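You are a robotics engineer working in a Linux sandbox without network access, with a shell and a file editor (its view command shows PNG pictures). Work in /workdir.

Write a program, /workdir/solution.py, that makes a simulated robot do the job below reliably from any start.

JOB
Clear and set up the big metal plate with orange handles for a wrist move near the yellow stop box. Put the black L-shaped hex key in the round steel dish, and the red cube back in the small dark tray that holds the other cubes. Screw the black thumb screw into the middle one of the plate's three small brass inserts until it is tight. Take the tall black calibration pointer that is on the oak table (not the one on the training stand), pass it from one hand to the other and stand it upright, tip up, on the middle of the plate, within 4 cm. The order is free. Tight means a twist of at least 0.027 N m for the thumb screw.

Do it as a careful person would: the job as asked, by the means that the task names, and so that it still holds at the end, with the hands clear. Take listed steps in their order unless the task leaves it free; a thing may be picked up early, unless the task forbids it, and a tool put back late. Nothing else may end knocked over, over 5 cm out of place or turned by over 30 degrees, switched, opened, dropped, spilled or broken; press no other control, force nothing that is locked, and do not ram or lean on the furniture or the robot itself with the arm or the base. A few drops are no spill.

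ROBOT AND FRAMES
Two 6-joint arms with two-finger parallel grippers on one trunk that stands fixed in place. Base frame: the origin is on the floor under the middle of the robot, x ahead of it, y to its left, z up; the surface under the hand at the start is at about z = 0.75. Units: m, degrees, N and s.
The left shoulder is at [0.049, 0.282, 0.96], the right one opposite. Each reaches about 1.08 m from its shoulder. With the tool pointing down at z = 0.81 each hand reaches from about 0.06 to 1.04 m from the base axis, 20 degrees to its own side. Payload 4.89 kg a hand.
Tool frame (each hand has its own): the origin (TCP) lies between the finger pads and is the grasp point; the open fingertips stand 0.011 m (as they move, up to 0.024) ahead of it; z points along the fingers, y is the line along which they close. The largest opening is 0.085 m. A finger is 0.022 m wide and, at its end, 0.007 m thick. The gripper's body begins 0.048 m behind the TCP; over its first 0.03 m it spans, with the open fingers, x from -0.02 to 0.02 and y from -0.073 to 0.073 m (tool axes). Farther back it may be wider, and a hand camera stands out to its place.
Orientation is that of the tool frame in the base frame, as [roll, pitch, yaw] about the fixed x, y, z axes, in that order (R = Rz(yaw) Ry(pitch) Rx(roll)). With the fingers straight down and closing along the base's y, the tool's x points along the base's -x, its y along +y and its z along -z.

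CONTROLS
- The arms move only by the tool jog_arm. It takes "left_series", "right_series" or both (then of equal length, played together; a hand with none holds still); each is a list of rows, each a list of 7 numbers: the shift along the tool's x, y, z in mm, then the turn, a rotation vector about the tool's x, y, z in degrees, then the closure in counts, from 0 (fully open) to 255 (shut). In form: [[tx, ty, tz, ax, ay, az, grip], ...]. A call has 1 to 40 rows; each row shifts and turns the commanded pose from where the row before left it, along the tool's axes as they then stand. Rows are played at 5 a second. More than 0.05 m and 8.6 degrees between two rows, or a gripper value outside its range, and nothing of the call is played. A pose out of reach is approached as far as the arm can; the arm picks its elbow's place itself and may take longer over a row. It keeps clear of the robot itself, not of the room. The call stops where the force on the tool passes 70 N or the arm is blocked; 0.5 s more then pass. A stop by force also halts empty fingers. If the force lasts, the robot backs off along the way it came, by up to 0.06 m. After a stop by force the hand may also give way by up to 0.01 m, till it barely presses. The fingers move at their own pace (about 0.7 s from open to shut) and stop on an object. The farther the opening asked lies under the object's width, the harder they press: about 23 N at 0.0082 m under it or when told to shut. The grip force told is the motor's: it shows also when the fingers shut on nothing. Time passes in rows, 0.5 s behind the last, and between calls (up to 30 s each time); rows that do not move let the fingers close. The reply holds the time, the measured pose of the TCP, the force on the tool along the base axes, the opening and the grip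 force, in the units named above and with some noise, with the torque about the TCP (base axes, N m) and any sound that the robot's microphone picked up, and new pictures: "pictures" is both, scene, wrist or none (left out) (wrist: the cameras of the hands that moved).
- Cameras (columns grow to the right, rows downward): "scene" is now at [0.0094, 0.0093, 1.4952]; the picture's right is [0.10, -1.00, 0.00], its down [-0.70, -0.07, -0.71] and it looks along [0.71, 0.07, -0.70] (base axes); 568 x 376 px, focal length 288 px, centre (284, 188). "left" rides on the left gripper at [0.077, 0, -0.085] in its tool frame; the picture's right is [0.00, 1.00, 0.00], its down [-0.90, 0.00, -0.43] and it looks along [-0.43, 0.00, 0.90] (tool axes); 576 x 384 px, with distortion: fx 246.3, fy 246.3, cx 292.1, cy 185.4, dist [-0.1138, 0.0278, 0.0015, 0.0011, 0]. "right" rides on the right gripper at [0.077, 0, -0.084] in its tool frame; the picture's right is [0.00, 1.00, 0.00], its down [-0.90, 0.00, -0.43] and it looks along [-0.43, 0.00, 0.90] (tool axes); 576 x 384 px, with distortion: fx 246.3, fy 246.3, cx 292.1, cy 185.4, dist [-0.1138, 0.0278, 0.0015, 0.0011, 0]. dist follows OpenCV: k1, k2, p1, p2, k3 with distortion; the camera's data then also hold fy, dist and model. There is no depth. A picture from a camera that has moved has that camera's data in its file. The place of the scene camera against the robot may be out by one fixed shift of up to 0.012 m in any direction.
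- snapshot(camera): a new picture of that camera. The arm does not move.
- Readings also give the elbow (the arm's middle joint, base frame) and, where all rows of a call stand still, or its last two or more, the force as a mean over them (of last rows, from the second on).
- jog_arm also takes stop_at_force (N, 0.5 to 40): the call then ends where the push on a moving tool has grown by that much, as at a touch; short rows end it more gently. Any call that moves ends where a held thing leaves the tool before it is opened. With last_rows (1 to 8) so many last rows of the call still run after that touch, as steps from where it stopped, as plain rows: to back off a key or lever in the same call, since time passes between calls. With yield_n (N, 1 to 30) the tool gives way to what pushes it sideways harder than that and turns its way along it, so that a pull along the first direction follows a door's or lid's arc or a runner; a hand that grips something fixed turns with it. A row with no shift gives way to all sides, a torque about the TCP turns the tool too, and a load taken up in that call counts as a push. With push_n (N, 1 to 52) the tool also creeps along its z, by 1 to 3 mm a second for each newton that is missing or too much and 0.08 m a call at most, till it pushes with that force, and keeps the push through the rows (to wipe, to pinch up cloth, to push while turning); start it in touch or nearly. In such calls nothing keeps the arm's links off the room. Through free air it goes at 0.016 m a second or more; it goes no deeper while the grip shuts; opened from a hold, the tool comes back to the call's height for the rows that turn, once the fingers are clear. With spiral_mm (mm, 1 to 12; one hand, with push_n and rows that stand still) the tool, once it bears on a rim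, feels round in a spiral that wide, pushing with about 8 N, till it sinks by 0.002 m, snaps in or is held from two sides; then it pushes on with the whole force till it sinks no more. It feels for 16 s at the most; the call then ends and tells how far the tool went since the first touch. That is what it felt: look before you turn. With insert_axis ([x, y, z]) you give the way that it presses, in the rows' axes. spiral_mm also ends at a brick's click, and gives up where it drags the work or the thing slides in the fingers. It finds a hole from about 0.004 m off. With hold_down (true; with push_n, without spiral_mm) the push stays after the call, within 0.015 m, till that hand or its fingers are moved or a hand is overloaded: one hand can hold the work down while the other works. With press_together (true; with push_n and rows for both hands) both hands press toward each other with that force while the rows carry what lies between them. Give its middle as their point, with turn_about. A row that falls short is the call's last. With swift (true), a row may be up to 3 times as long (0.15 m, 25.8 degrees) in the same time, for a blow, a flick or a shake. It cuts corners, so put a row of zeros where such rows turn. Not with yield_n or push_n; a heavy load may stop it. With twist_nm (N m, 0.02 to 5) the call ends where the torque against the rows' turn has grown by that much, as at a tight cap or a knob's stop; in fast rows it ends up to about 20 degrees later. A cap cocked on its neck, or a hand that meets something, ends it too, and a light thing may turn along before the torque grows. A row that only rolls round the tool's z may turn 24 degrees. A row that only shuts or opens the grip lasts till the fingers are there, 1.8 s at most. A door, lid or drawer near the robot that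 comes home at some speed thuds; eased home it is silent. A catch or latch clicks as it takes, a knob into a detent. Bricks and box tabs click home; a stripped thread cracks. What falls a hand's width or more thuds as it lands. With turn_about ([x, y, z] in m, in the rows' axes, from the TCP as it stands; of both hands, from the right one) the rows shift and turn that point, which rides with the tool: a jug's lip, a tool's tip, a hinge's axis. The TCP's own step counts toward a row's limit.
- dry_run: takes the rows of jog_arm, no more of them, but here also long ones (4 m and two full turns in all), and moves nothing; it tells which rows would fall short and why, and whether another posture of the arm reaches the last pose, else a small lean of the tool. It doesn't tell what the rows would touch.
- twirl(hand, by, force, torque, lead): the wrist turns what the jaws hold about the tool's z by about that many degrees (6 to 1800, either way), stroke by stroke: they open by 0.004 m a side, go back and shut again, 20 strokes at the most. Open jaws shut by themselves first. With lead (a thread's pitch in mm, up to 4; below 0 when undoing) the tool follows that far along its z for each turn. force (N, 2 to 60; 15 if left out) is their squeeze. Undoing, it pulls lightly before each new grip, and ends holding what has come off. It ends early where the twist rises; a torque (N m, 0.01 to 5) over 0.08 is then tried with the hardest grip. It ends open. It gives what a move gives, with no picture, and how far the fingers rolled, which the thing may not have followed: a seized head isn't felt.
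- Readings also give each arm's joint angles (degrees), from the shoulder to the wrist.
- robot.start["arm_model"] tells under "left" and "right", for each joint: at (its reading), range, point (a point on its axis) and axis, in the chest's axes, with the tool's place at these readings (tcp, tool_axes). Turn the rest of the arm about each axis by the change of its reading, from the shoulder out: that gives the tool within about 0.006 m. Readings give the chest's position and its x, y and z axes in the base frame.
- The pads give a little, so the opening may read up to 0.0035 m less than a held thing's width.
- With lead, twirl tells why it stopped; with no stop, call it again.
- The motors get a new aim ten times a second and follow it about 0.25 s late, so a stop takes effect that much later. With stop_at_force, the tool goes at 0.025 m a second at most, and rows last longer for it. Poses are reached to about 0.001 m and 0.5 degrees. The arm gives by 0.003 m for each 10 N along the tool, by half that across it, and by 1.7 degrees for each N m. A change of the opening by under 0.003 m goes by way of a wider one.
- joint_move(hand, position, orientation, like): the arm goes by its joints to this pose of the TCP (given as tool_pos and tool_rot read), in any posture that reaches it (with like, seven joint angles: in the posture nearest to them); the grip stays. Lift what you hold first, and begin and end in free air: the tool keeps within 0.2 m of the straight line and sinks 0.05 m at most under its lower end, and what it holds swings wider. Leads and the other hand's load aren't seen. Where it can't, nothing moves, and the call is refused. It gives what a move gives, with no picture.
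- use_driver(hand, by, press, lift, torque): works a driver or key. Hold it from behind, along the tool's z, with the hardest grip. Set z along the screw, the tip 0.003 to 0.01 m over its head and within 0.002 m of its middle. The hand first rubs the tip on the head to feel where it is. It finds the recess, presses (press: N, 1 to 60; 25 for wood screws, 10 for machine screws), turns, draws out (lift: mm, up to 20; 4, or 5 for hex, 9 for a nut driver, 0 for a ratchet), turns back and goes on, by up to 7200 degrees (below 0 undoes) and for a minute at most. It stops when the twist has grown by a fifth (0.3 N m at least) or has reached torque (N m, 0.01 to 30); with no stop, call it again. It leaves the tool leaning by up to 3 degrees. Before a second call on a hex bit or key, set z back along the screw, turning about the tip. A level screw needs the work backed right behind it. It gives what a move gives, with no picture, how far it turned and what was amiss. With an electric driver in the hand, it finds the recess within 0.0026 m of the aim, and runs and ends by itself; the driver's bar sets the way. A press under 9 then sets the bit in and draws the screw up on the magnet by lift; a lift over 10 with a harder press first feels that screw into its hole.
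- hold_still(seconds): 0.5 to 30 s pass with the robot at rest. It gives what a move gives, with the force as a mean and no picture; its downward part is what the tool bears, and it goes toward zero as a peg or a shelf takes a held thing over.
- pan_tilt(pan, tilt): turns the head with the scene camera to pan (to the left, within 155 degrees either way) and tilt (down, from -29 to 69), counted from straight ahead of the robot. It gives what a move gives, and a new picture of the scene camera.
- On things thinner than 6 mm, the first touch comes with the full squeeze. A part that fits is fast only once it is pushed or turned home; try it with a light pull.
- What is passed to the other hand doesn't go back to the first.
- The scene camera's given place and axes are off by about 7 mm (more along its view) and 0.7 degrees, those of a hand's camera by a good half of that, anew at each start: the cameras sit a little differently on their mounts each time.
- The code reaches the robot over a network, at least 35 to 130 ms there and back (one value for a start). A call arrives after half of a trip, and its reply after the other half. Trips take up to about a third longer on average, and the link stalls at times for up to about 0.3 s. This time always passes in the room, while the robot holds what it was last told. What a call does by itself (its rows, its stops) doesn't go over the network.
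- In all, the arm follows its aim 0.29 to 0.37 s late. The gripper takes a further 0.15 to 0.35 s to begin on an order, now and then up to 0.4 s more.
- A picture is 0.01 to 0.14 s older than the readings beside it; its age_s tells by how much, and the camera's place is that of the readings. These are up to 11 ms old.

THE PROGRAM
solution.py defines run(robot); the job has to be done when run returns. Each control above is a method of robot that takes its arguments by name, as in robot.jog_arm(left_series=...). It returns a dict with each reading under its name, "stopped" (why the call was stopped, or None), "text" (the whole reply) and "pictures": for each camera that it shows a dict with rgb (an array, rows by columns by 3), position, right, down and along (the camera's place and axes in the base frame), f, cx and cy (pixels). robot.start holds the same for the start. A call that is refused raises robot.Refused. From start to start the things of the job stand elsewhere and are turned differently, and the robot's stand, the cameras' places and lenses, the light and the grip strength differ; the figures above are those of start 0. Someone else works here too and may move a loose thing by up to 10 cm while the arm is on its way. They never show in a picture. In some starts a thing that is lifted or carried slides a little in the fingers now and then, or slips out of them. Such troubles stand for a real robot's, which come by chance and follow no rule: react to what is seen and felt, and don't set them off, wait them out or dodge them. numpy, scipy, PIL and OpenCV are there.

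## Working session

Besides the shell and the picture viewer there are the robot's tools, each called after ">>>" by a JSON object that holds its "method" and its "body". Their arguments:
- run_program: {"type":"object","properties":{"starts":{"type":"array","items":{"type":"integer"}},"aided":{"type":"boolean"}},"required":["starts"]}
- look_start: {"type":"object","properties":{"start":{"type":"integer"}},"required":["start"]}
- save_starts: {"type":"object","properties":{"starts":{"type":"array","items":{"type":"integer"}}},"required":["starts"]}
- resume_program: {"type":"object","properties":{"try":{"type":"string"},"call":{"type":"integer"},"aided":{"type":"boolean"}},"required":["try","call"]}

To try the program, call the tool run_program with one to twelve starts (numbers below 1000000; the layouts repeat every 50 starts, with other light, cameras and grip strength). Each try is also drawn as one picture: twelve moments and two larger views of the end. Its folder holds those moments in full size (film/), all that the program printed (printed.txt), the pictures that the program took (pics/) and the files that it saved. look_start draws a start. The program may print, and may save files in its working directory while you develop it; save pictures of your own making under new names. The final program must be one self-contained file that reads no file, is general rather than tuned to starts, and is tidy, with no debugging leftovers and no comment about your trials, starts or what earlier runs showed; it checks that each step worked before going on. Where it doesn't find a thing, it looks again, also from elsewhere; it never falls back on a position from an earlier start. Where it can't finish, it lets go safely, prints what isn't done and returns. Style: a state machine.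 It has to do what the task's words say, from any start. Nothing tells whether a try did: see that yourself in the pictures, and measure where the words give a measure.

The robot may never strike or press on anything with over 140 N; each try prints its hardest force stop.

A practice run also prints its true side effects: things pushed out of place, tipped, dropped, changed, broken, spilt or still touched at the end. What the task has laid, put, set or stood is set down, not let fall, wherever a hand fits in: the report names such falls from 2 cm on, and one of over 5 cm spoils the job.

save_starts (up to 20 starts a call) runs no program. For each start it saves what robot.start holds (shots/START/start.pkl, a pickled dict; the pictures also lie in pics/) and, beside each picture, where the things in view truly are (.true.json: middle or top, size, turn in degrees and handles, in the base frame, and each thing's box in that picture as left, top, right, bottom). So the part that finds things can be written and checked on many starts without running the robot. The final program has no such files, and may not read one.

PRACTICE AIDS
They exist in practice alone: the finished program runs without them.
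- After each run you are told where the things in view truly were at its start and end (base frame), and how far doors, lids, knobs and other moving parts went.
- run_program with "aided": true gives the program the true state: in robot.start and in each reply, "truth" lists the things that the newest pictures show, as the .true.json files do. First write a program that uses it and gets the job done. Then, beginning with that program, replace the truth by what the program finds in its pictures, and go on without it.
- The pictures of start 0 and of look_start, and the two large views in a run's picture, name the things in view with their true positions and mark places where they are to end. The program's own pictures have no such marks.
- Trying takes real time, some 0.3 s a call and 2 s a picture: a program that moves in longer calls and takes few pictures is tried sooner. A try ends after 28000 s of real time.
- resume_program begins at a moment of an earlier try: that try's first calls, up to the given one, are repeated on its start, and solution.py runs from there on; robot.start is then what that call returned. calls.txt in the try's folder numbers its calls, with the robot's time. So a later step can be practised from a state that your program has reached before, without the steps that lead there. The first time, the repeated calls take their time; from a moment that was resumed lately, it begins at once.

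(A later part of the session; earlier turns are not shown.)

```bash
cd /workdir && cat dev/src/g_job*
```

```text
# ------------------------------------------------------------------------------------- looking

CLOSE, WIDE = 0.19, 0.28   # distances from which a hand looks at things
LOOKING_LEANS = (0, 15, 30, 45, -15, -30, -45)
INSERT_VIEWS = [(0, 0, 0.14), (-90, 0, 0.14), (-150, -20, 0.16), (-90, 25, 0.16), (0, 30, 0.15),
                (90, 0, 0.14)]   # yaw (of the left hand), lean, distance


class Lookout:
    """Finds things: from afar with the head's camera, and from close by with a hand's."""

    def __init__(self, link, scene, hands):
        self.link, self.scene, self.hands = link, scene, hands
        self.head_correction = np.eye(4)

    def head_view(self, pan=0, tilt=50):
        for hand in self.hands:
            hand.park()
        picture = self.link.call("pan_tilt", pan=pan, tilt=tilt)["pictures"]["scene"]
        return View(picture, self.head_correction @ camera_pose(picture))

    def hand_view(self, point, distance):
        """Looks at a point from as nearly straight above as a hand can.

        Gives the hand and a list with its view, which is empty if there is no room to look.
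        """
        options = []
        for hand in [hand for hand in self.hands if hand.held] or self.hands:
            outward = heading(point - hand.arm.base)
            for turn, lean in itertools.product(range(-135, 136, 45), LOOKING_LEANS):
                offset = [0.045, 0, distance / np.cos(np.radians(lean))]
                pose = hand.unwound(aimed(point, outward + turn, lean, offset))
                cost = 0.004 * abs(lean) + 0.0003 * abs(pose[3] - hand.pose[3]) + 0.1 * hand.parked
                options.append((cost + 0.1 * norm(point - hand.arm.base), (hand, pose)))
        posts = self.scene.posts([hand.held for hand in self.hands])
        best = cheapest(options, lambda option: squeeze(option[0].room([option[1]], posts)))
        if best is None:
            return None, []
        hand, pose = best
        hand.travel(pose, None if hand.held else FULL_OPENING)
        return hand, [hand.view()]

    def side_views(self, hand):
        """Views from the left and the right of where a hand has just looked, if there is room."""
        middle, posts, views = hand.pose, self.scene.posts([hand.held]), []
        for side in (1, -1):
            for distance in (0.1, 0.06):
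                pose = shifted(middle, side * distance * hand.tool[:3, 1])
                if hand.room([pose], posts)[0] > 0.005:
                    hand.travel(pose)
                    views.append(hand.view())
                    break
        return views

    def sight_inserts(self, hand):
        """Sightings of the plate's brass rings from several sides."""
        plate, sightings = self.scene.plate, []
        for yaw, lean, distance in INSERT_VIEWS:
            pose = aimed(self.scene.insert, yaw * hand.arm.sign, lean, [0.01, 0, distance])
            if hand.room([pose], self.scene.posts())[0] < 0.005:
                continue
            hand.travel(pose, FULL_OPENING)
            view = hand.view()
            if not sightings:
                middle = find_insert_row(view, plate.pose)
                if middle is None:
                    continue
                plate.pose = frame(middle - self.scene.insert) @ plate.pose
            for number in (-1, 0, 1):
                guess = self.scene.insert + number * INSERT_SPACING * plate.pose[:3, 1]
                pixel = find_ring(view, guess)
                if pixel is not None:
                    sightings.append((view, number, pixel))
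        return sightings

    def calibrate(self):
        """Fixes the plate's pose and the errors of cameras and arms by the row of inserts."""
        plate, rough, results = self.scene.plate, self.scene.plate.pose, []
        for hand in self.hands:
            sightings = self.sight_inserts(hand)
            if len(sightings) < 8:
                raise Setback("too few sightings of the inserts")
            *result, errors = adjust(sightings, self.scene.insert, plate.yaw)
            if np.percentile(errors, 70) > 1.2:
                raise Setback("the sightings of the inserts disagree")
            results.append(result)
        corrections, middles, yaws = zip(*results)
        plate.pose = frame(np.mean(middles, axis=0), np.mean(yaws)) @ frame(-INSERT_ROW)
        for hand, correction, middle in zip(self.hands, corrections, middles):
            hand.correct(correction, self.scene.insert - middle)
        self.head_correction = plate.pose @ inverse(rough)

    def leads(self, thing):
        """Yields whenever there is a new idea of where a thing is, searching ever more widely."""
        scene = self.scene
        if thing.pose is not None:
            last = scene.ground(thing.position)[0]
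            yield
            thing.pose = None
            if scene.spot(self.hand_view(last, WIDE)[1], thing, last, 0.3) > FAINT:
                yield
        thing.pose = None
        if scene.spot([self.head_view()], thing, scene.plate.position, 0.8) > FAINT:
            yield
        for row, x in enumerate((-0.12, -0.34, -0.56, 0.1)):
            for y in (-0.45, -0.2, 0.05, 0.3)[::(-1) ** row]:
                thing.pose = None
                spot = scene.ground(carry(scene.plate.pose, [x, y, 0]))[0]
                if scene.spot(self.hand_view(spot, WIDE - 0.04)[1], thing, spot, 0.22) > FAINT:
                    yield

    def locate(self, thing):
        """Finds a thing and confirms it in the middle of a close view, which is returned."""
        for _ in self.leads(thing):
            for _ in range(2):
                before = thing.position
                hand, views = self.hand_view(np.vstack(thing.parts()).mean(axis=0), CLOSE)
                score = self.scene.spot(views, thing, before, 0.13)
                if score > FAINT and norm((thing.position - before)[:2]) > 0.035:
                    continue
                doubtful = thing.ambiguous or thing.propped or thing.loose and score < CLEAR
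                if score > FAINT and doubtful:
                    views += self.side_views(hand)
                    score = self.scene.spot(views, thing, thing.position, 0.04)
                if score > thing.sure:
                    return views[0]
                break
        thing.pose = None
        raise Setback(f"the {thing.name} is nowhere to be seen")


# ------------------------------------------------------------------------------- state machine

HANDS_APART = 0.06      # along the pointer, while both hands hold it
HIGHEST_GIVING = 0.054  # a hand that holds it higher up leaves too little for the other
APART = 0.14            # from how far back one hand comes up to the other
LIFT = 0.044            # how high a thing is taken up at first, and brought over its goal
RUN_IN = 0.14           # from how far aside it comes in at that height
DRAG = 0.06             # how far a thing is drawn out of a tight spot
ALL_YAWS = range(0, 360, 20)
TRAY_SLOTS = grid((-0.019, 0.019), (-0.038, 0, 0.038))
THREAD_PITCH = 0.7      # mm
TWIRL_TORQUE, FINAL_TORQUE = 0.06, 0.08   # N m
ROUND, MOST_TRIES = 7, 21   # picks and setbacks for one thing: at a stretch, and in all

State = enum.Enum("State", "SURVEY CALIBRATE MAP CHOOSE FIND PICK DRAG HAND_OVER PLACE SEAT "
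                           "TIGHTEN SET_ASIDE RECOVER FINISH DONE")


class Job:
    """Each state is the method of its name, which returns the next state."""

    def __init__(self, robot):
        self.link, self.scene = Link(robot), Scene()
        self.hands = left, right = [Hand(self.link, self.scene, side) for side in ("left", "right")]
        left.other, right.other = right, left
        self.lookout = Lookout(self.link, self.scene, self.hands)
        scene = self.scene
        self.homes = {scene.key: scene.dish, scene.cube: scene.tray}
        self.todo = [scene.key, scene.cube, scene.pointer, scene.screw]
        self.to_check = [scene.key, scene.cube, scene.pointer]
        self.tries = dict.fromkeys(scene.things, 0)
        self.thing, self.hand = scene.plate, left
        self.overview = None      # the head's first view
        self.receiver = None      # the hand that the pointer has been passed to
        self.set_down = set()     # things last left at their goal by a hand
        self.slots = []           # (how taken it looks, place in the tray's frame)
        self.taken_slots = []     # places in the tray where the cube did not go down

    def run(self):
        state = State.SURVEY
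        while state is not State.DONE:
            try:
                state = getattr(self, state.name.lower())()
            except FAILURES as failure:
                print(f"{state.name}: {failure}")
                self.tries[self.thing] += 1
                state = State.RECOVER

    # The states.

    def survey(self):
        """Finds the plate with the head's camera."""
        for pan, tilt in ((0, 50), (0, 38), (20, 45), (-20, 45))[self.tries[self.thing]:]:
            self.overview = self.lookout.head_view(pan, tilt)
            if self.scene.spot([self.overview], self.scene.plate, 0.75 * compass(pan), 0.7) > FAINT:
                return State.CALIBRATE
        return State.FINISH

    def calibrate(self):
        self.lookout.calibrate()
        return State.MAP

    def map(self):
        """Finds all loose things, so that every move can keep clear of them."""
        scene, view = self.scene, self.overview
        view.stand_at(self.lookout.head_correction @ view.pose)
        for thing in (scene.tray, scene.pointer, scene.dish, scene.cube, scene.screw, scene.key):
            scene.spot([view], thing, scene.plate.position, 0.8)
        for thing in (scene.pointer, scene.dish, scene.tray, scene.screw, scene.cube, scene.key):
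            self.thing = thing
            try:
                self.lookout.locate(thing)
            except FAILURES as failure:
                print(f"MAP: {failure}")
        return State.CHOOSE

    def choose(self):
        """Takes up the next thing. At the end, what was set down is looked at once more."""
        if self.due() is None:
            self.todo += [thing for thing in self.to_check if thing not in self.todo]
            self.to_check = []
        if self.due() is None:
            return State.FINISH
        self.thing = self.due()
        return State.FIND

    def find(self):
        """Looks where the thing is now, which also checks the step before."""
        thing = self.thing
        self.locate_home()
        self.lookout.locate(thing)
        if not self.at_goal():
            self.set_down.discard(thing)
        elif thing is self.scene.screw:
            return State.TIGHTEN
        elif (thing in self.set_down or self.tries[thing] >= MOST_TRIES - 2
              or self.plan_grip(*self.means(), thing) is None):
            self.todo.remove(thing)
            return State.CHOOSE
        return State.PICK if thing is self.due() else State.CHOOSE

    def pick(self):
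        self.tries[self.thing] += 1
        grip = self.approach(*self.means())
        if grip.drags:
            return State.DRAG
        hand = self.hand
        hand.take(self.thing, grip)
        self.slide_clear()
        hand.way_out = raised(hand.pose, LIFT)
        hand.play(steps([hand.pose, raised(hand.pose, 0.015)], 0.005), rest=0)
        hand.withdraw()
        return self.onward()

    def drag(self):
        """Draws the thing under the fingertips to where there is room to take it."""
        hand = self.hand
        hand.play(steps([hand.pose, drawn_back(hand.pose, DRAG)], 0.003), push_n=6)
        hand.way_out = backed(hand.pose, HOVER)
        hand.withdraw()
        return State.FIND

    def hand_over(self):
        """The other hand takes the pointer higher up, from the far side, in mid-air."""
        scene, giver, taker, pointer = self.scene, self.hand, self.hand.other, self.thing
        side = np.sign(giver.carrying_lean)
        opening, posts = (HIGH_GRIP.width + HIGH_GRIP.spare) / 1000, scene.posts([pointer])
        spots = scene.ground(grid(np.arange(0.4, 0.85, 0.08), np.arange(-0.24, 0.25, 0.08)))
        options = [(height + 0.3 * norm(spot[:2] - giver.pose[:2]) + 0.0005 * abs(turn),
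                    raised(giver.resting(spot, turn - 90 * giver.arm.sign * side), height))
                   for spot in spots for turn in range(-60, 61, 20)
                   for height in (0.07, 0.11, 0.15)]

        def taking(giving):
            point = carry(tool_frame(giving) @ giver.hold, (giver.held_at[2] + HANDS_APART) * UP)
            return aimed(point, giving[3] + 90 * (1 + side), HIGH_GRIP.leans[0], np.zeros(3))

        def surcharge(giving):
            pose, left_off = taking(giving), backed(giving, APART)
            return (squeeze(giver.room([giving], posts))
                    + squeeze(giver.room([left_off], posts, opening, empty=True))
                    + squeeze(taker.room([pose], posts, opening, other=left_off))
                    + squeeze(taker.room([backed(pose, APART)], posts, opening, other=giving))
                    + 0.3 * (not scene.is_free(scene.ground(pose)[0], pointer)))

        giving = cheapest(options, surcharge)
        if giving is None:
            return State.SET_ASIDE
        giver.travel(giving)
        giver.settle()
        if not giver.inspect() or giver.held_at[2] > HIGHEST_GIVING:
            giver.put_down()
            return State.FIND
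        pose = taking(giver.pose)
        taker.travel(backed(pose, APART), opening, alone=False)
        taker.way_out = taker.pose
        taker.move(backed(pose, 0.07))
        taker.settle()
        if taker.feel(pose, stride=0.005, force=4):
            raise Setback("the second hand met something")
        taker.take(pointer, HIGH_GRIP)
        taker.way_out, self.hand = None, taker
        giver.let_go(APART)
        taker.check_hold()
        self.receiver = taker
        giver.park()
        return State.PLACE

    def place(self):
        """Sets the key, the cube or the pointer down at its goal."""
        scene, hand, thing = self.scene, self.hand, self.thing
        if thing is scene.cube:
            square = heading(scene.tray.pose[:, 0]) + hand.pose[3] - heading(thing.pose[:, 0])
            options = []
            for (cost, slot), turn in itertools.product(self.slots, range(0, 360, 90)):
                closing = np.abs(compass(square + turn + 90) @ scene.tray.pose[:3, :2])
                outward = np.sign(slot) * (0.003 * closing - 0.0015)   # room for the inner finger
                spot = carry(scene.tray.pose, [*(slot + outward), TRAY_FLOOR])
                cost += 3 * sum(norm(spot - taken) < 0.02 for taken in self.taken_slots)
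                options.append((cost, hand.resting(spot, square + turn)))
        else:
            goal = scene.dish if thing is scene.key else scene.plate
            options = [(0, hand.resting(scene.ground(goal.position)[0], yaw)) for yaw in ALL_YAWS]
        pose = self.plan_landing(options)
< truncated lines 316-337 >
...3]).tolist()
                hand.play([], rest=3, push_n=5, spiral_mm=spiral, insert_axis=down)
                if self.tip_is_caught():
                    hand.let_go()
                    return State.TIGHTEN
            hand.withdraw()
        return State.SET_ASIDE

    def tighten(self):
        """Turns the screw till it is tight, and feels that its knob is all the way down."""
        scene, screw = self.scene, self.thing
        screw.stance, screw.pose = "upright", frame(scene.insert) @ screw.resting("upright")
        self.approach(self.hands, [TWIRLING_GRIP], fixed=True)
        hand = self.hand
        ready = hand.pose
        for number in range(9):
            reply = self.link.call("twirl", hand=hand.side, by=1500, lead=THREAD_PITCH,
                                   torque=TWIRL_TORQUE)
            hand.resume()
            hand.open_to(0.04)
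            ready[2] = max(hand.pose[2], ready[2] - 0.003, scene.insert[2] + 0.029)
            hand.play(steps([hand.pose, ready], 0.03), rest=2)
            hand.settle()
            if number == 0 and self.comes_loose():
                raise Setback("the screw's thread has not caught")
            if (reply["stopped"] and self.resists_turning()
                    and self.knob_height(ready) < SCREWED_IN_HEIGHT + 0.0025):
                self.todo.remove(screw)
                hand.withdraw()
                return State.CHOOSE
        raise Setback("the screw does not get tight")

    def set_aside(self):
        """Sets the thing down on a free spot, to be taken again in another way or left there."""
        scene, hand = self.scene, self.hand
        spots = level(grid(np.arange(-0.55, 0.1, 0.07), np.arange(-0.3, 0.35, 0.07)))
        spots = [spot for spot in scene.ground(carry(scene.plate.pose, spots))
                 if scene.is_free(spot, self.thing)]
        options = [(0.2 * norm(spot[:2] - hand.pose[:2]) + 0.5 * norm(spot[:2] - [0.6, 0]),
                    hand.resting(spot, yaw)) for spot in spots for yaw in range(0, 360, 45)]
        hands, grips = self.means()
        good_grips = [grip for grip in grips if grip.cost < 1]

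        def awkwardness(pose):
            landed = copy.copy(self.thing)
            landed.pose = tool_frame(pose) @ hand.hold
            return 2 * (self.plan_grip(hands, good_grips, landed) is None)

        pose = self.plan_landing(options, awkwardness)
        if pose is None:
            raise Setback(f"no room to set the {self.thing.name} down")
        hand.travel(raised(pose, LIFT))
        self.lower(pose)
        hand.let_go()
        return State.FIND

    def recover(self):
        """Gets the hands into the open, and goes on with what they hold or starts the step anew."""
        for hand in sorted(self.hands, key=lambda hand: hand is self.hand):
            hand.shunned += [] if hand.goal is None else [tool_frame(hand.goal)]
            hand.withdraw()
        if self.thing is self.scene.plate:
            return State.SURVEY if self.tries[self.thing] < 4 else State.FINISH
        if not self.hand.held:
            if self.thing.pose is None or self.homes.get(self.thing, self.thing).pose is None:
                self.tries[self.thing] += ROUND - 1
                return State.CHOOSE
            return State.CHOOSE if self.tries[self.thing] > MOST_TRIES else State.FIND
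        if self.tries[self.thing] > MOST_TRIES + 3:
            return State.FINISH
        if self.tries[self.thing] > MOST_TRIES:
            return State.SET_ASIDE
        self.locate_home()
        return self.onward()

    def finish(self):
        """Leaves the hands empty and clear, and tells what is not done."""
        for hand in sorted(self.hands, key=lambda hand: not hand.held):
            try:
                if hand.held:
                    hand.put_down()
                hand.park()
            except FAILURES as failure:
                print(f"FINISH: {failure}")
        undone = ", ".join(thing.name for thing in self.todo)
        print(f"Not done: {undone}." if undone else "All done.")
        return State.DONE

    # Steps that the states share.

    def due(self):
        """The thing to work on; one that keeps failing waits till the others are done."""
        hopeful = [thing for thing in self.todo if self.tries[thing] < MOST_TRIES]
        return min(hopeful, key=lambda thing: self.tries[thing] // ROUND, default=None)

    def means(self):
        """The hands and the grips that may take the thing."""
        grips = GRIPS[self.thing.name, self.thing.stance]
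        if self.thing is self.scene.pointer and self.receiver:
            upright = self.thing.stance == "upright"
            return [self.receiver], [HIGH_GRIP, TOP_GRIP] if upright else grips
        return self.hands, grips

    def onward(self):
        """The state that follows for the thing in the hand."""
        if self.hand.grip.interim or self.thing is self.scene.cube and self.thing.propped:
            return State.SET_ASIDE
        if self.thing is self.scene.screw:
            return State.SEAT
        if self.thing is self.scene.pointer and not self.receiver:
            return State.HAND_OVER if self.hand.held_at[2] < HIGHEST_GIVING else State.SET_ASIDE
        return State.PLACE

    def at_goal(self):
        scene, thing = self.scene, self.thing
        if thing is scene.key:
            return scene.within(scene.dish, np.vstack(thing.parts()), DISH_RADIUS - 0.004).all()
        if thing.propped and thing not in self.set_down:
            return False
        if thing is scene.cube:
            return scene.within(scene.tray, thing.position, TRAY_INNER_HALF - 0.011)[0]
        if thing is scene.pointer:
            central = scene.within(scene.plate, thing.position, 0.03)[0]
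            return central and thing.stance == "upright" and self.receiver is not None
        return thing.stance == "upright" and norm((thing.position - scene.insert)[:2]) < 0.004

    def locate_home(self):
        """Finds the dish or tray that the thing goes into, and sees which slots look free."""
        home = self.homes.get(self.thing)
        if home:
            view = self.lookout.locate(home)
            if home is self.scene.tray:
                tops = carry(home.pose, level(TRAY_SLOTS, TRAY_FLOOR + CUBE_SIDE))
                self.slots = [(2 * colourfulness(view, top) + 0.5 * (slot[1] == 0), slot)
                              for top, slot in zip(tops, TRAY_SLOTS)]

    def plan_grip(self, hands, grips, thing):
        """The best (hand, grip, manner) for taking a thing as it lies, or None."""
        posts, ground = self.scene.posts([self.thing]), self.scene.ground(thing.position)[0, 2]
        places = np.array([thing.position, self.homes.get(self.thing, thing).position])
        options = []
        for hand, grip in itertools.product(hands, grips):
            reaches = (places - hand.arm.base)[:, :2]
            cost = grip.cost + 0.05 * hand.parked + norm(reaches, axis=1).max() ** 3
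            for manner in grip.manners():
                *_, yaw, lean = grip.pose(thing, *manner)
                strain = (0.003 * (abs(lean) - min(grip.leans))
                          + 0.0005 * abs(wrap(yaw - heading(reaches[0]))))
                options.append((cost + strain, (hand, grip, manner)))

        def surcharge(option):
            hand, grip, manner = option
            pose, opening = grip.pose(thing, *manner), (grip.width + grip.spare) / 1000
            poses = [backed(pose, way) for way in (0, 0.025, 0.06, HOVER)]
            poses.append(drawn_back(pose, DRAG) if grip.drags else raised(pose, LIFT))
            floor = carry(thing.pose, np.divide(grip.point, 1000))[2] if grip.on_ground else ground
            return squeeze(hand.room(poses, posts, opening, floor, empty=True))

        return cheapest(options, surcharge)

    def approach(self, hands, grips, fixed=False):
        """Brings the best placed hand's fingers round the thing, watching that it stays put."""
        thing, planned = self.thing, self.thing.pose
        plan = self.plan_grip(hands, grips, thing)
        if plan is None:
            raise Setback(f"no room to take the {thing.name}")
        hand, grip, manner = plan
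        self.hand = hand

        def watched():
            if not grip.drags and not self.scene.track(hand.view(), thing):
                raise Setback(f"the {thing.name} is no longer where it was")
            if fixed:
                thing.pose = planned
            return grip.pose(thing, *manner)

        hand.travel(backed(grip.pose(thing, *manner), HOVER), (grip.width + grip.spare) / 1000)
        hand.way_out = hand.pose
        hand.move(backed(watched(), 0.045))
        hand.settle()
        if hand.feel(backed(watched(), 0.005 * grip.on_ground), stride=0.004):
            raise Setback(f"the fingers met something on the way to the {thing.name}")
        pose = watched()
        if grip.on_ground:
            hand.feel(raised(pose, -0.008))
            hand.move(raised(hand.pose, -0.001))
        else:
            hand.move(np.append(pose[:2], hand.pose[2:]))
            hand.settle()
        return grip

    def slide_clear(self):
        """Slides the load out from under the plate or the dish's rim before it is lifted."""
        scene, hand, thing = self.scene, self.hand, self.thing
        load = np.vstack([np.vstack(np.linspace(*np.split(part, 2), 12)) for part in thing.parts()])
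        floor, posts = load[:, 2].min() + 0.005, scene.posts([thing])
        eaves = scene.posts([thing, scene.tray])
        eaves = eaves[eaves[:, -1] > floor]
        if thing.propped or gaps(load, eaves).min() > 0.002:
            return

        def surcharge(shift):
            way = steps([hand.pose, shifted(hand.pose, shift)], 0.01)
            gap = gaps(load + shift, eaves).min()
            free = gap > 0.008 and hand.room(way, posts, floor=floor, empty=True).min() > 0
            return max(0.0, MARGIN - gap) / 2 if free else np.inf

        shift = cheapest([(way, way * compass(yaw)) for way in np.arange(0.01, 0.1, 0.01)
                          for yaw in ALL_YAWS], surcharge)
        if shift is not None:
            hand.feel(shifted(hand.pose, shift + 0.002 * UP), stride=0.004, force=8)

    def plan_landing(self, options, awkwardness=None):
        """The best of some (cost, tool pose) pairs for setting the load down, or None."""
        scene, hand = self.scene, self.hand
        posts = scene.posts([self.thing, scene.tray] if self.thing is scene.cube else [self.thing])
        opening = (hand.grip.width + hand.grip.release) / 1000

        def surcharge(pose):
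            floor = scene.ground(carry(tool_frame(pose) @ hand.hold, self.thing.middle))[0, 2]
            poses = [raised(pose, height) for height in (0, 0.025, LIFT)]
            poses += [backed(pose, way) for way in (0.05, HOVER)]
            cost = squeeze(hand.room(poses, posts, opening, floor))
            return cost + awkwardness(pose) if awkwardness and cost < np.inf else cost

        options = [(cost + 0.0006 * abs(hand.unwound(pose)[3] - hand.pose[3]), pose)
                   for cost, pose in options]
        return cheapest(options, surcharge)

    def run_in(self, over):
        """Brings the load over its goal low and from the side, so that it cannot fall far into it.

        Tells whether it got there without touching anything.
        """
        hand, posts = self.hand, self.scene.posts([self.thing])
        over = hand.unwound(over)
        starts = [shifted(over, RUN_IN * compass(yaw)) for yaw in ALL_YAWS]
        if norm((hand.pose - over)[:2]) < RUN_IN and hand.pose[2] < over[2] + 0.005:
            starts.append(hand.pose)

        def surcharge(start):
            way = hand.room(steps([start, over], 0.03), posts, floor=self.scene.table)
            return 0.1 * squeeze(np.append(way, hand.room([start], posts).clip(0.001)))

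        start = cheapest([(norm((start - hand.pose)[:2]), start) for start in starts], surcharge)
        if start is not hand.pose:
            hand.travel(over if start is None else start)
        hand.way_out = hand.pose
        return not hand.feel(over, stride=0.005, force=4)

    def lower(self, pose, home=None, stride=0.002):
        """Lowers the load towards a pose till it touches; gives how far above the pose that is."""
        hand = self.hand
        hand.way_out = hand.pose
        for height in (0.018, -0.025):
            if home:
                before = home.pose
                if not self.scene.track(hand.view(), home):
                    raise Setback(f"the {home.name} is no longer where it was")
                pose = tool_pose(home.pose @ inverse(before) @ tool_frame(pose))
                hand.move(np.array([*pose[:2], hand.pose[2], *pose[3:]]))
            hand.settle()
            if home and height < 0:
                self.set_down.add(self.thing)
            if hand.feel(raised(pose, height), stride if height < 0 else 0.003):
                return hand.pose[2] - pose[2]
        raise Setback(f"the {self.thing.name} found no ground")

    def tip_is_caught(self):
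        """Whether the screw's tip is in a hole, so that it does not follow a push to any side."""
        hand = self.hand
        seated, places = raised(hand.pose, -0.001), []
        for turn in (0, 180, 90, 270):
            hand.play([shifted(seated, 0.0015 * compass(turn))], rest=3)
            places.append(hand.tool[:2, 3])
        hand.move(raised(seated, 0.0007))
        return np.ptp(places, axis=0).max() < 0.0012

    def comes_loose(self):
        """Pulls lightly at the screw. If its thread has not caught, the hand is left holding it."""
        hand, start = self.hand, self.hand.pose
        hand.take(self.thing, TWIRLING_GRIP)
        if not hand.feel(raised(start, 0.006), stride=0.001, force=4):
            hand.withdraw()
            return True
        hand.held = None
        hand.open_to(0.04)
        hand.move(start)
        hand.settle()
        return False

    def resists_turning(self):
        """Gives the screw a last firm turn; tells whether the twist rose to the final torque."""
        hand, start = self.hand, self.hand.pose
        hand.open_to(0)
        turning = steps([start, start - [0, 0, 0, 40, 0]], 0.03, turn=1.2)
        stopped = hand.play(turning, twist_nm=FINAL_TORQUE)["stopped"]
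        hand.open_to(0.04)
        hand.move(start)
        return bool(stopped)

    def knob_height(self, ready):
        """Touches the top of the knob with shut fingers, and comes back."""
        hand = self.hand
        above = np.array([*ready[:2], self.scene.insert[2] + 0.036 + finger_reach(0), *ready[3:]])
        hand.move(above)
        hand.open_to(0)
        hand.feel(raised(above, -0.02), stride=0.001)
        height = hand.tool[2, 3] - finger_reach(0) - self.scene.insert[2]
        hand.move(above)
        hand.open_to(0.04)
        hand.move(ready)
        return height


def run(robot):
    Job(robot).run()
```

```bash
cd /workdir && sed -n 305,342p dev/src/g_job.py && cat dev/src/f_hand.py
```

```text
            options = []
            for (cost, slot), turn in itertools.product(self.slots, range(0, 360, 90)):
                closing = np.abs(compass(square + turn + 90) @ scene.tray.pose[:3, :2])
                outward = np.sign(slot) * (0.003 * closing - 0.0015)   # room for the inner finger
                spot = carry(scene.tray.pose, [*(slot + outward), TRAY_FLOOR])
                cost += 3 * sum(norm(spot - taken) < 0.02 for taken in self.taken_slots)
                options.append((cost, hand.resting(spot, square + turn)))
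        else:
            goal = scene.dish if thing is scene.key else scene.plate
            options = [(0, hand.resting(scene.ground(goal.position)[0], yaw)) for yaw in ALL_YAWS]
        pose = self.plan_landing(options)
        if pose is None:
            return State.SET_ASIDE
        came_in = self.run_in(raised(pose, LIFT))
        if not came_in or self.lower(pose, self.homes.get(thing)) * 1000 > hand.grip.slide:
            self.set_down.discard(thing)
            self.taken_slots += [scene.ground(thing.position)[0]] if came_in else []
            hand.withdraw()
            return State.SET_ASIDE
        self.set_down.add(thing)
        hand.let_go()
        return State.FIND

    def seat(self):
        """Stands the screw in the mouth of the middle insert."""
        hand = self.hand
        pose = self.plan_landing([(0, hand.resting(self.scene.insert, yaw)) for yaw in ALL_YAWS])
        if pose is None:
            return State.SET_ASIDE
        hand.travel(raised(pose, LIFT))
        for spiral in (4, 9):
            if self.lower(pose, stride=0.001) * 1000 < hand.grip.slide + 3:
                down = (-hand.tool[2, :3]).tolist()
                hand.play([], rest=3, push_n=5, spiral_mm=spiral, insert_axis=down)
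                if self.tip_is_caught():
                    hand.let_go()
                    return State.TIGHTEN
            hand.withdraw()
# --------------------------------------------------------------------------------------- grips

@dataclass(frozen=True)
class Grip:
    """A way to take hold of a thing; lengths in millimetres."""
    width: float                  # of the thing between the pads
    dip: float                    # of the fingers' lowest corner under the point
    reach: float                  # of leaning fingertips past the point
    point: tuple = (0, 0, 0)      # in the thing's frame
    headings: tuple = tuple(range(0, 360, 20))   # towards which the fingers lean, from the thing's
    leans: tuple = (0,)
    sides: tuple = (1, -1)        # the camera is under the hand (1) or on top of it (-1)
    spare: float = 18             # extra opening on the way in
    release: float = 18           # extra opening on the way out
    slide: float = 8              # how far the thing can slide down and still be held
    tip: float = 0                # by how much the hand tips back before it sets the thing down
    becomes: str = "upright"      # the stance that the thing then has
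    on_ground: bool = False       # the fingertips feel for the ground before they close
    aside: float = 0              # how far the pads stay short of the point
    leeway: float = 4.5           # by how much the width may be out
    interim: bool = False         # the thing has to be set down and taken anew
    drags: bool = False           # shut fingertips press on the thing and draw it into the open
    cost: float = 0

    def manners(self):
        return [(turn, lean, side) for turn, lean in itertools.product(self.headings, self.leans)
                for side in (self.sides if lean else [1])]

    def pose(self, thing, turn, lean, side):
        """The tool pose that takes a thing in one of these manners."""
        yaw = thing.yaw + turn
        lean -= np.degrees(np.arcsin(compass(yaw) @ thing.pose[:3, :3] @ thing.top))
        sine = np.sin(np.radians(lean))
        tips = (self.reach * sine - self.aside) * compass(yaw) + (11 * abs(sine) - self.dip) * UP
        return aimed(carry(thing.pose, np.divide(self.point, 1000)) + tips / 1000,
                     yaw + 90 * (1 - side), side * lean, finger_reach(self.width / 1000) * UP)


def makeshift(grip, **changes):
    """A grip that is only good for moving a thing to where it is easier to take."""
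    return replace(grip, **{"cost": 1, "interim": True, "tip": 0, **changes})


def rough(width, dip, **changes):
    """A last resort in a tight corner: the fingers pinch the thing whichever way they fit in."""
    return makeshift(Grip(width, dip, reach=0, headings=tuple(range(0, 360, 10)), spare=22, aside=5,
                          leeway=12), cost=2, **changes)


KEY_GRIP = Grip(5.5, dip=2.5, reach=19, headings=(0, 180), leans=(0, 12, 25), spare=16, release=14,
                slide=16, on_ground=True)
KEY_GRIPS = [KEY_GRIP, replace(KEY_GRIP, point=(-35, 0, 0), cost=0.1),
             makeshift(KEY_GRIP, point=(16, 0, 0)),
             makeshift(KEY_GRIP, point=(-51, 0, 0), reach=11, leans=(0, 20, 35, 50), spare=10),
             makeshift(KEY_GRIP, point=(36, 22, 0), headings=(90, 270), leans=(0, 12, 25, 35))]
KEY_DRAGS = [Grip(0, dip=0, reach=0, point=point, leans=(8,), spare=1, on_ground=True, aside=7,
                  drags=True, cost=6)
             for point in ((-50, 0, 0), (-10, 0, 0), (33, 2, 0), (36, 28, 0))]
CUBE_GRIP = Grip(30, dip=-2.5, reach=11, headings=(0, 90, 180, 270), leans=(0, 12, 24, 36),
                 release=4.5, slide=11.5)
KNOB_GRIP = Grip(23.4, dip=8, reach=11, leans=(0, 15, 30))
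FALLEN_KNOB_GRIP = Grip(23.4, dip=10, reach=3.5, headings=(180,), leans=(35, 45, 55), tip=90)
TWIRLING_GRIP = Grip(23.4, dip=10.5, reach=0, headings=tuple(range(0, 360, 45)))
HIGH_GRIP = Grip(14.4, dip=25, reach=24, point=(0, 0, 100), leans=(42,), sides=(1,), spare=26,
                 release=26, slide=30)
LOW_GRIP = replace(HIGH_GRIP, dip=23, point=(0, 0, 40), leans=(55,), sides=(-1,),
                   headings=tuple(range(0, 360, 10)))
TOP_GRIP = replace(HIGH_GRIP, dip=18, leans=(0,), cost=1)
LYING_GRIP = replace(HIGH_GRIP, dip=16, reach=12, point=(0, 0, 48), headings=(180,), leans=(45,),
                     sides=(1, -1), tip=100.5)
GRIPS = {
    ("hex key", "upright"): KEY_GRIPS + KEY_DRAGS,
    ("hex key", "flipped"): [replace(grip, becomes="flipped") for grip in KEY_GRIPS] + KEY_DRAGS,
    ("hex key", "hooked"): [replace(grip, becomes="hooked") for grip in KEY_GRIPS[:-1]],
    ("red cube", "upright"): [CUBE_GRIP, rough(34, dip=-2.5)],
    ("thumb screw", "upright"): [KNOB_GRIP, rough(24, dip=8)],
    ("thumb screw", "leaning"): [
        replace(FALLEN_KNOB_GRIP, dip=11, reach=8, leans=(30, 40, 50), tip=58.8),
        makeshift(FALLEN_KNOB_GRIP, headings=(0, 180), leans=(0, 20), becomes="leaning"),
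        rough(24, dip=6.5, point=(0, 0, -8), becomes="leaning")],
    ("thumb screw", "lying"): [
        FALLEN_KNOB_GRIP,
        makeshift(FALLEN_KNOB_GRIP, dip=9, headings=(0, 180), leans=(0, 20), becomes="lying"),
        rough(24, dip=9, point=(0, 0, -8), becomes="lying")],
    ("thumb screw", "head down"): [
        Grip(23.4, dip=5, reach=5, leans=(45,), tip=90, becomes="lying", interim=True),
        rough(24, dip=5, becomes="head down")],
    ("pointer", "upright"): [LOW_GRIP, replace(HIGH_GRIP, cost=1), TOP_GRIP],
    ("pointer", "lying"): [
        LYING_GRIP,
        makeshift(LYING_GRIP, dip=13, headings=(0, 180), leans=(0, 20, 35), becomes="lying"),
        makeshift(KEY_GRIP, dip=6, reach=8, point=(-19, 0, 3), headings=(90, 270),
                  leans=(0, 15, 30), on_ground=False, becomes="lying", cost=2)],
}


# --------------------------------------------------------------------------------------- hands

FULL_OPENING = 0.085
CRUISE_HEIGHT = 0.185   # of an empty hand over the table: above everything that stands on it
HOVER = 0.11            # from how far back along the fingers a hand comes in
PARKED = np.array([0.38, 0.52, 1.1, 0, 0])
FILLING = np.array([np.kron(np.kron([1 - z, z], [1 - x, x]), [1 - y, y]) for z, x, y in
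                    itertools.product(np.linspace(0, 1, 4), (0, 0.5, 1), np.linspace(0, 1, 4))])


class Link:
    """The robot and its latest readings."""

    def __init__(self, robot):
        self.robot, self.readings = robot, dict(robot.start)

    def call(self, control, **arguments):
        try:
            reply = getattr(self.robot, control)(**arguments)
        except self.robot.Refused as refusal:
            raise Setback(f"{control} was refused: {refusal}") from refusal
        self.readings.update(reply)
        return reply


class Hand:
    """One arm with its gripper and camera, and what it holds."""

    def __init__(self, link, scene, side):
        self.link, self.scene, self.side = link, scene, side
        self.arm = Arm(link.readings, side)
        self.other = None
        self.offset = np.zeros(3)                  # by which the arm misreads its tool's place
        self.mount = inverse(self.tool) @ camera_pose(link.readings["pictures"][side])
        self.berth = PARKED * [1, self.arm.sign, 1, 1, 1]
        self.opening = FULL_OPENING
        self.held = self.grip = self.hold = None   # the thing, how it is held, its pose in the tool
        self.carrying_lean = 0                     # the lean at which it can be set down
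        self.way_out = None                        # where a straight move leads back into the open
        self.goal, self.shunned = None, []         # where it last went; goals that led to trouble
        self.resume()

    def reading(self, name):
        return self.link.readings[f"{self.side}_{name}"]

    @property
    def tool(self):
        return frame(self.reading("tool_pos") + self.offset, *self.reading("tool_rot")[::-1])

    @property
    def held_at(self):
        """Where the TCP is in the frame of the load."""
        return inverse(self.hold)[:3, 3]

    @property
    def parked(self):
        return norm(self.pose[:3] - self.berth[:3]) < 0.02

    def correct(self, correction, offset):
        """Takes over what a calibration has found for the camera's mount and the readings."""
        self.mount, self.offset = self.mount @ correction, offset
        self.aim = frame(offset) @ self.aim

    def resume(self):
        """Carries on from where the tool is, after a call that did not run as commanded."""
        self.aim, self.bias = self.tool, np.zeros(3)
        self.pose = self.unwound(tool_pose(self.aim))

    def unwound(self, pose):
        yaw = self.arm.solve(tool_frame([pose]))[1][0]
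        return np.array([*pose[:3], yaw + wrap(pose[3] - yaw), pose[4]])

    def room(self, poses, posts, opening=None, floor=None, other=None, empty=False):
        """The least gap or slack at each pose, with the other hand parked or at the pose `other`.

        Fingers and load may touch things up to a `floor`. Without one, a load needs room to slide.
        """
        tools = tool_frame(poses)
        slack, _, balls, radii = self.arm.solve(tools)
        fingers = [FILLING @ part for part in finger_parts(opening or self.opening)]
        points = carry(tools, np.vstack(fingers))
        if self.held and not empty:
            load = np.vstack([[*part, part.mean(axis=0)] for part in self.held.solid])
            sag = 0 if floor else self.grip.slide / 1000
            points = np.concatenate([points, carry(tools @ self.hold, load) - sag * UP], axis=1)
        room = [slack, (gaps(balls, posts) - radii).min(axis=1),
                gaps(points, posts[posts[:, -1] > (floor or 0) + 0.002]).min(axis=1)]
        others, sizes = self.other.bulk(self.other.berth if other is None else other)
        for own, own_radii in ((balls, radii), (points[:, ::5], 0)):
            distances = (cdist(own.reshape(-1, 3), others) - sizes).min(axis=1)
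            room.append((distances.reshape(len(tools), -1) - own_radii).min(axis=1))
        for place in self.shunned:
            apart = (norm(tools[:, :3, 3] - place[:3, 3], axis=1)
                     + 0.05 * norm(tools[:, :3, :3] - place[:3, :3], axis=(1, 2)))
            room.append(np.where(apart < 0.015, 0.005, np.inf))
        return np.min(room, axis=0)

    def bulk(self, pose):
        """Middles and radii of balls that take in the arm, the fingers and the load at a pose."""
        tools = tool_frame([pose])
        _, _, balls, radii = self.arm.solve(tools)
        ends = [[0, 0, 0], [0, 0.04, -0.045], [0, -0.04, -0.045]]
        ends += [self.hold[:3, 3]] if self.held else []
        return np.vstack([balls[0], carry(tools[0], ends)]), np.append(radii, [0.04] * len(ends))

    def play(self, poses, rest=1, pictures="none", **options):
        """Runs the tool through these poses. Gives the last reply."""
        closure = int(round(255 * (1 - self.opening / FULL_OPENING)))
        rows = []
        for self.pose in poses:
            target = tool_frame(shifted(self.pose, self.bias))
            change, self.aim = inverse(self.aim) @ target, target
            turn = Rotation.from_matrix(change[:3, :3]).as_rotvec(degrees=True)
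            rows.append([*(1000 * change[:3, 3]).tolist(), *turn.tolist(), closure])
        rows += [[0] * 6 + [closure]] * rest
        for first in range(0, len(rows), 40):
            series = {f"{self.side}_series": rows[first:first + 40]}
            try:
                reply = self.link.call("jog_arm", pictures=pictures, **series, **options)
            except Setback:
                self.resume()
                raise
            if reply["stopped"]:
                break
        missed = inverse(self.aim) @ self.tool
        short = norm(missed[:3, 3]) > 0.015 or np.trace(missed[:3, :3]) < 2.995
        if reply["stopped"] or short or "push_n" in options:
            self.resume()
        self.check_hold()
        if poses and (reply["stopped"] or short) and not options:
            raise Setback(f"the {self.side} hand fell short: {reply['stopped'] or 'out of reach'}")
        return reply

    def move(self, goal):
        self.play(steps([self.pose, self.near(goal)], 0.03))

    def feel(self, goal, stride=0.002, force=3):
        """Moves gently; tells whether it was stopped by a touch."""
        poses = steps([self.pose, self.near(goal)], stride)
        return bool(self.play(poses, stop_at_force=force)["stopped"])

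    def near(self, goal):
        return np.array([*goal[:3], self.pose[3] + wrap(goal[3] - self.pose[3]), goal[4]])

    def settle(self):
        """Takes out the arm's small lasting error."""
        for _ in range(3):
            error = self.pose[:3] - self.tool[:3, 3]
            if norm(error) < 0.0008:
                break
            self.bias = self.bias + error * (1 if norm(error) > 0.002 else 0.6)
            self.play([self.pose])

    def travel(self, goal, opening=None, alone=True):
        """Goes to a pose by the lowest and straightest way that has room."""
        if alone:
            self.other.park()
        self.opening, self.goal = opening or self.opening, goal
        ends = [self.pose, self.unwound(goal)]
        lowest = min(ends[0][2], ends[1][2]) if self.held else self.scene.table + CRUISE_HEIGHT
        sideways = compass(heading(ends[1] - ends[0]) + 90)
        options = []
        for rise, pull in itertools.product(np.arange(0, 0.3, 0.03), (0, 0.06, 0.15, 0.3)):
            bends = []
            for end in ends:
                inward = [0.55, 0.15 * self.arm.sign] - end[:2]
                inward *= min(1.0, pull / (norm(inward) + 1e-9))
                bends.append(shifted(end, [*inward, max(0.0, lowest + rise - end[2])]))
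            middles = [(0.02, np.append(bends[0][:3], bends[1][3:])),
                       (0.02, np.append(bends[1][:3], bends[0][3:]))]
            middles += [(0.3 * abs(swerve), shifted(np.mean(bends, axis=0), swerve * sideways))
                        for swerve in ((0, 0.07, -0.07, 0.14, -0.14) if self.held else [0])]
            options += [(rise + pull / 2 + cost, [ends[0], bends[0], middle, bends[1], ends[1]])
                        for cost, middle in middles]
        posts = self.scene.posts([self.held])
        clutter = posts[posts[:, 4:6].max(axis=1) < 0.1]

        def room_of(corners):
            return self.room(steps(corners, 0.03), posts, other=self.other.pose)

        def surcharge(corners):
            """Besides room, a load wants open ground under it, in case it should fall."""
            cost = squeeze(room_of(corners), -np.inf)
            if self.held:
                loads = tool_frame(steps(corners[1:-1], 0.02, 90)) @ self.hold
                cost += (0.05 - gaps(loads[:, :3, 3] * [1, 1, 0], clutter)).clip(0, 0.03).sum()
            return cost

        corners = cheapest(options, surcharge)
        self.bias = np.zeros(3)
        poses = steps(corners, 0.03 if self.held else 0.043)
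        if room_of(corners).min() > 0:
            self.play(poses, rest=2)
        elif self.play(poses, rest=2, stop_at_force=4)["stopped"]:
            raise Setback(f"the {self.side} hand met something on a tight way")

    def park(self):
        if not self.parked:
            self.withdraw()
            self.travel(self.berth, alone=False)
            self.goal = None

    def withdraw(self):
        """Goes back into the open the way it came."""
        way_out, self.way_out = self.way_out, None
        if way_out is not None:
            self.move(way_out)

    def view(self, of_load=False):
        picture = self.play([], pictures="wrist")["pictures"][self.side]
        gripper = finger_parts(self.reading("gripper_width")) + [PALM]
        covers = [carry(self.tool, part) for part in gripper]
        covers += self.held.parts() if self.held and not of_load else []
        return View(picture, self.tool @ self.mount, covers)

    def inspect(self):
        """Notes how the load has slid and tilted in the fingers; tells whether that is clear."""
        view, thing = self.view(of_load=True), self.held
        image = view.masked(view.tints[thing.tint])
        fits = [fit([(view, image)], thing, frame(-sag / 1000 * UP) @ thing.pose, FREE, 0.008, 0.3)
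                for sag in np.arange(0, self.grip.slide, 5)]
        pose, score = max(fits, key=lambda pair: pair[1])
        if score > thing.sure:
            thing.pose, self.hold = pose, inverse(self.tool) @ pose
        return score > thing.sure

    def open_to(self, opening):
        self.opening = opening
        self.play([])

    def take(self, thing, grip):
        """Closes on a thing, gently at first."""
        self.hold = inverse(self.tool) @ thing.pose
        self.hold[1, 3] -= carry(self.hold, np.divide(grip.point, 1000))[1]
        for opening in (grip.width + 3, grip.width - 1.5, 0):
            self.open_to(opening / 1000)
        if not self.feels(grip):
            self.open_to((grip.width + grip.spare) / 1000)
            raise Setback(f"the {self.side} hand missed the {thing.name}")
        top = self.hold[:3, :3] @ thing.top
        level_lean = np.degrees(np.arctan2(-top[0], -top[2]))
        self.carrying_lean = level_lean - grip.tip * np.sign(self.pose[4])
        self.held, self.grip, thing.stance = thing, grip, grip.becomes

    def feels(self, grip):
        excess = 1000 * self.reading("gripper_width") - grip.width
        return -min(grip.leeway, grip.width / 2) < excess < grip.leeway

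    def check_hold(self):
        if self.held:
            self.held.pose = self.tool @ self.hold
            if not self.feels(self.grip):
                thing, self.held = self.held, None
                under = self.scene.ground(thing.position)[0]
                thing.pose = frame(under) @ thing.resting(thing.stance)
                self.open_to((self.grip.width + self.grip.release) / 1000)
                self.link.call("hold_still", seconds=2)
                raise Setback(f"the {thing.name} slipped out of the {self.side} hand")

    def let_go(self, distance=HOVER):
        """Opens, and leaves backwards along the fingers."""
        self.held = None
        self.open_to((self.grip.width + self.grip.release) / 1000)
        self.way_out = backed(self.pose, distance)
        self.play(steps([self.pose, backed(self.pose, 0.03)], 0.01), rest=0)
        self.withdraw()

    def put_down(self):
        """Lowers the load where it is until it touches, and lets go."""
        if self.reading("force")[2] < 4:
            self.feel(raised(self.pose, self.scene.table - self.pose[2]))
        self.let_go()

    def resting(self, spot, yaw):
        """The tool pose at which the load rests on a spot."""
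        pose = np.array([0, 0, 0, yaw, self.carrying_lean])
        placed = tool_frame(pose) @ self.hold
        lowest = carry(placed, np.vstack(self.held.solid))[:, 2].min()
        return shifted(pose, spot - [*carry(placed, self.held.middle)[:2], lowest])
```

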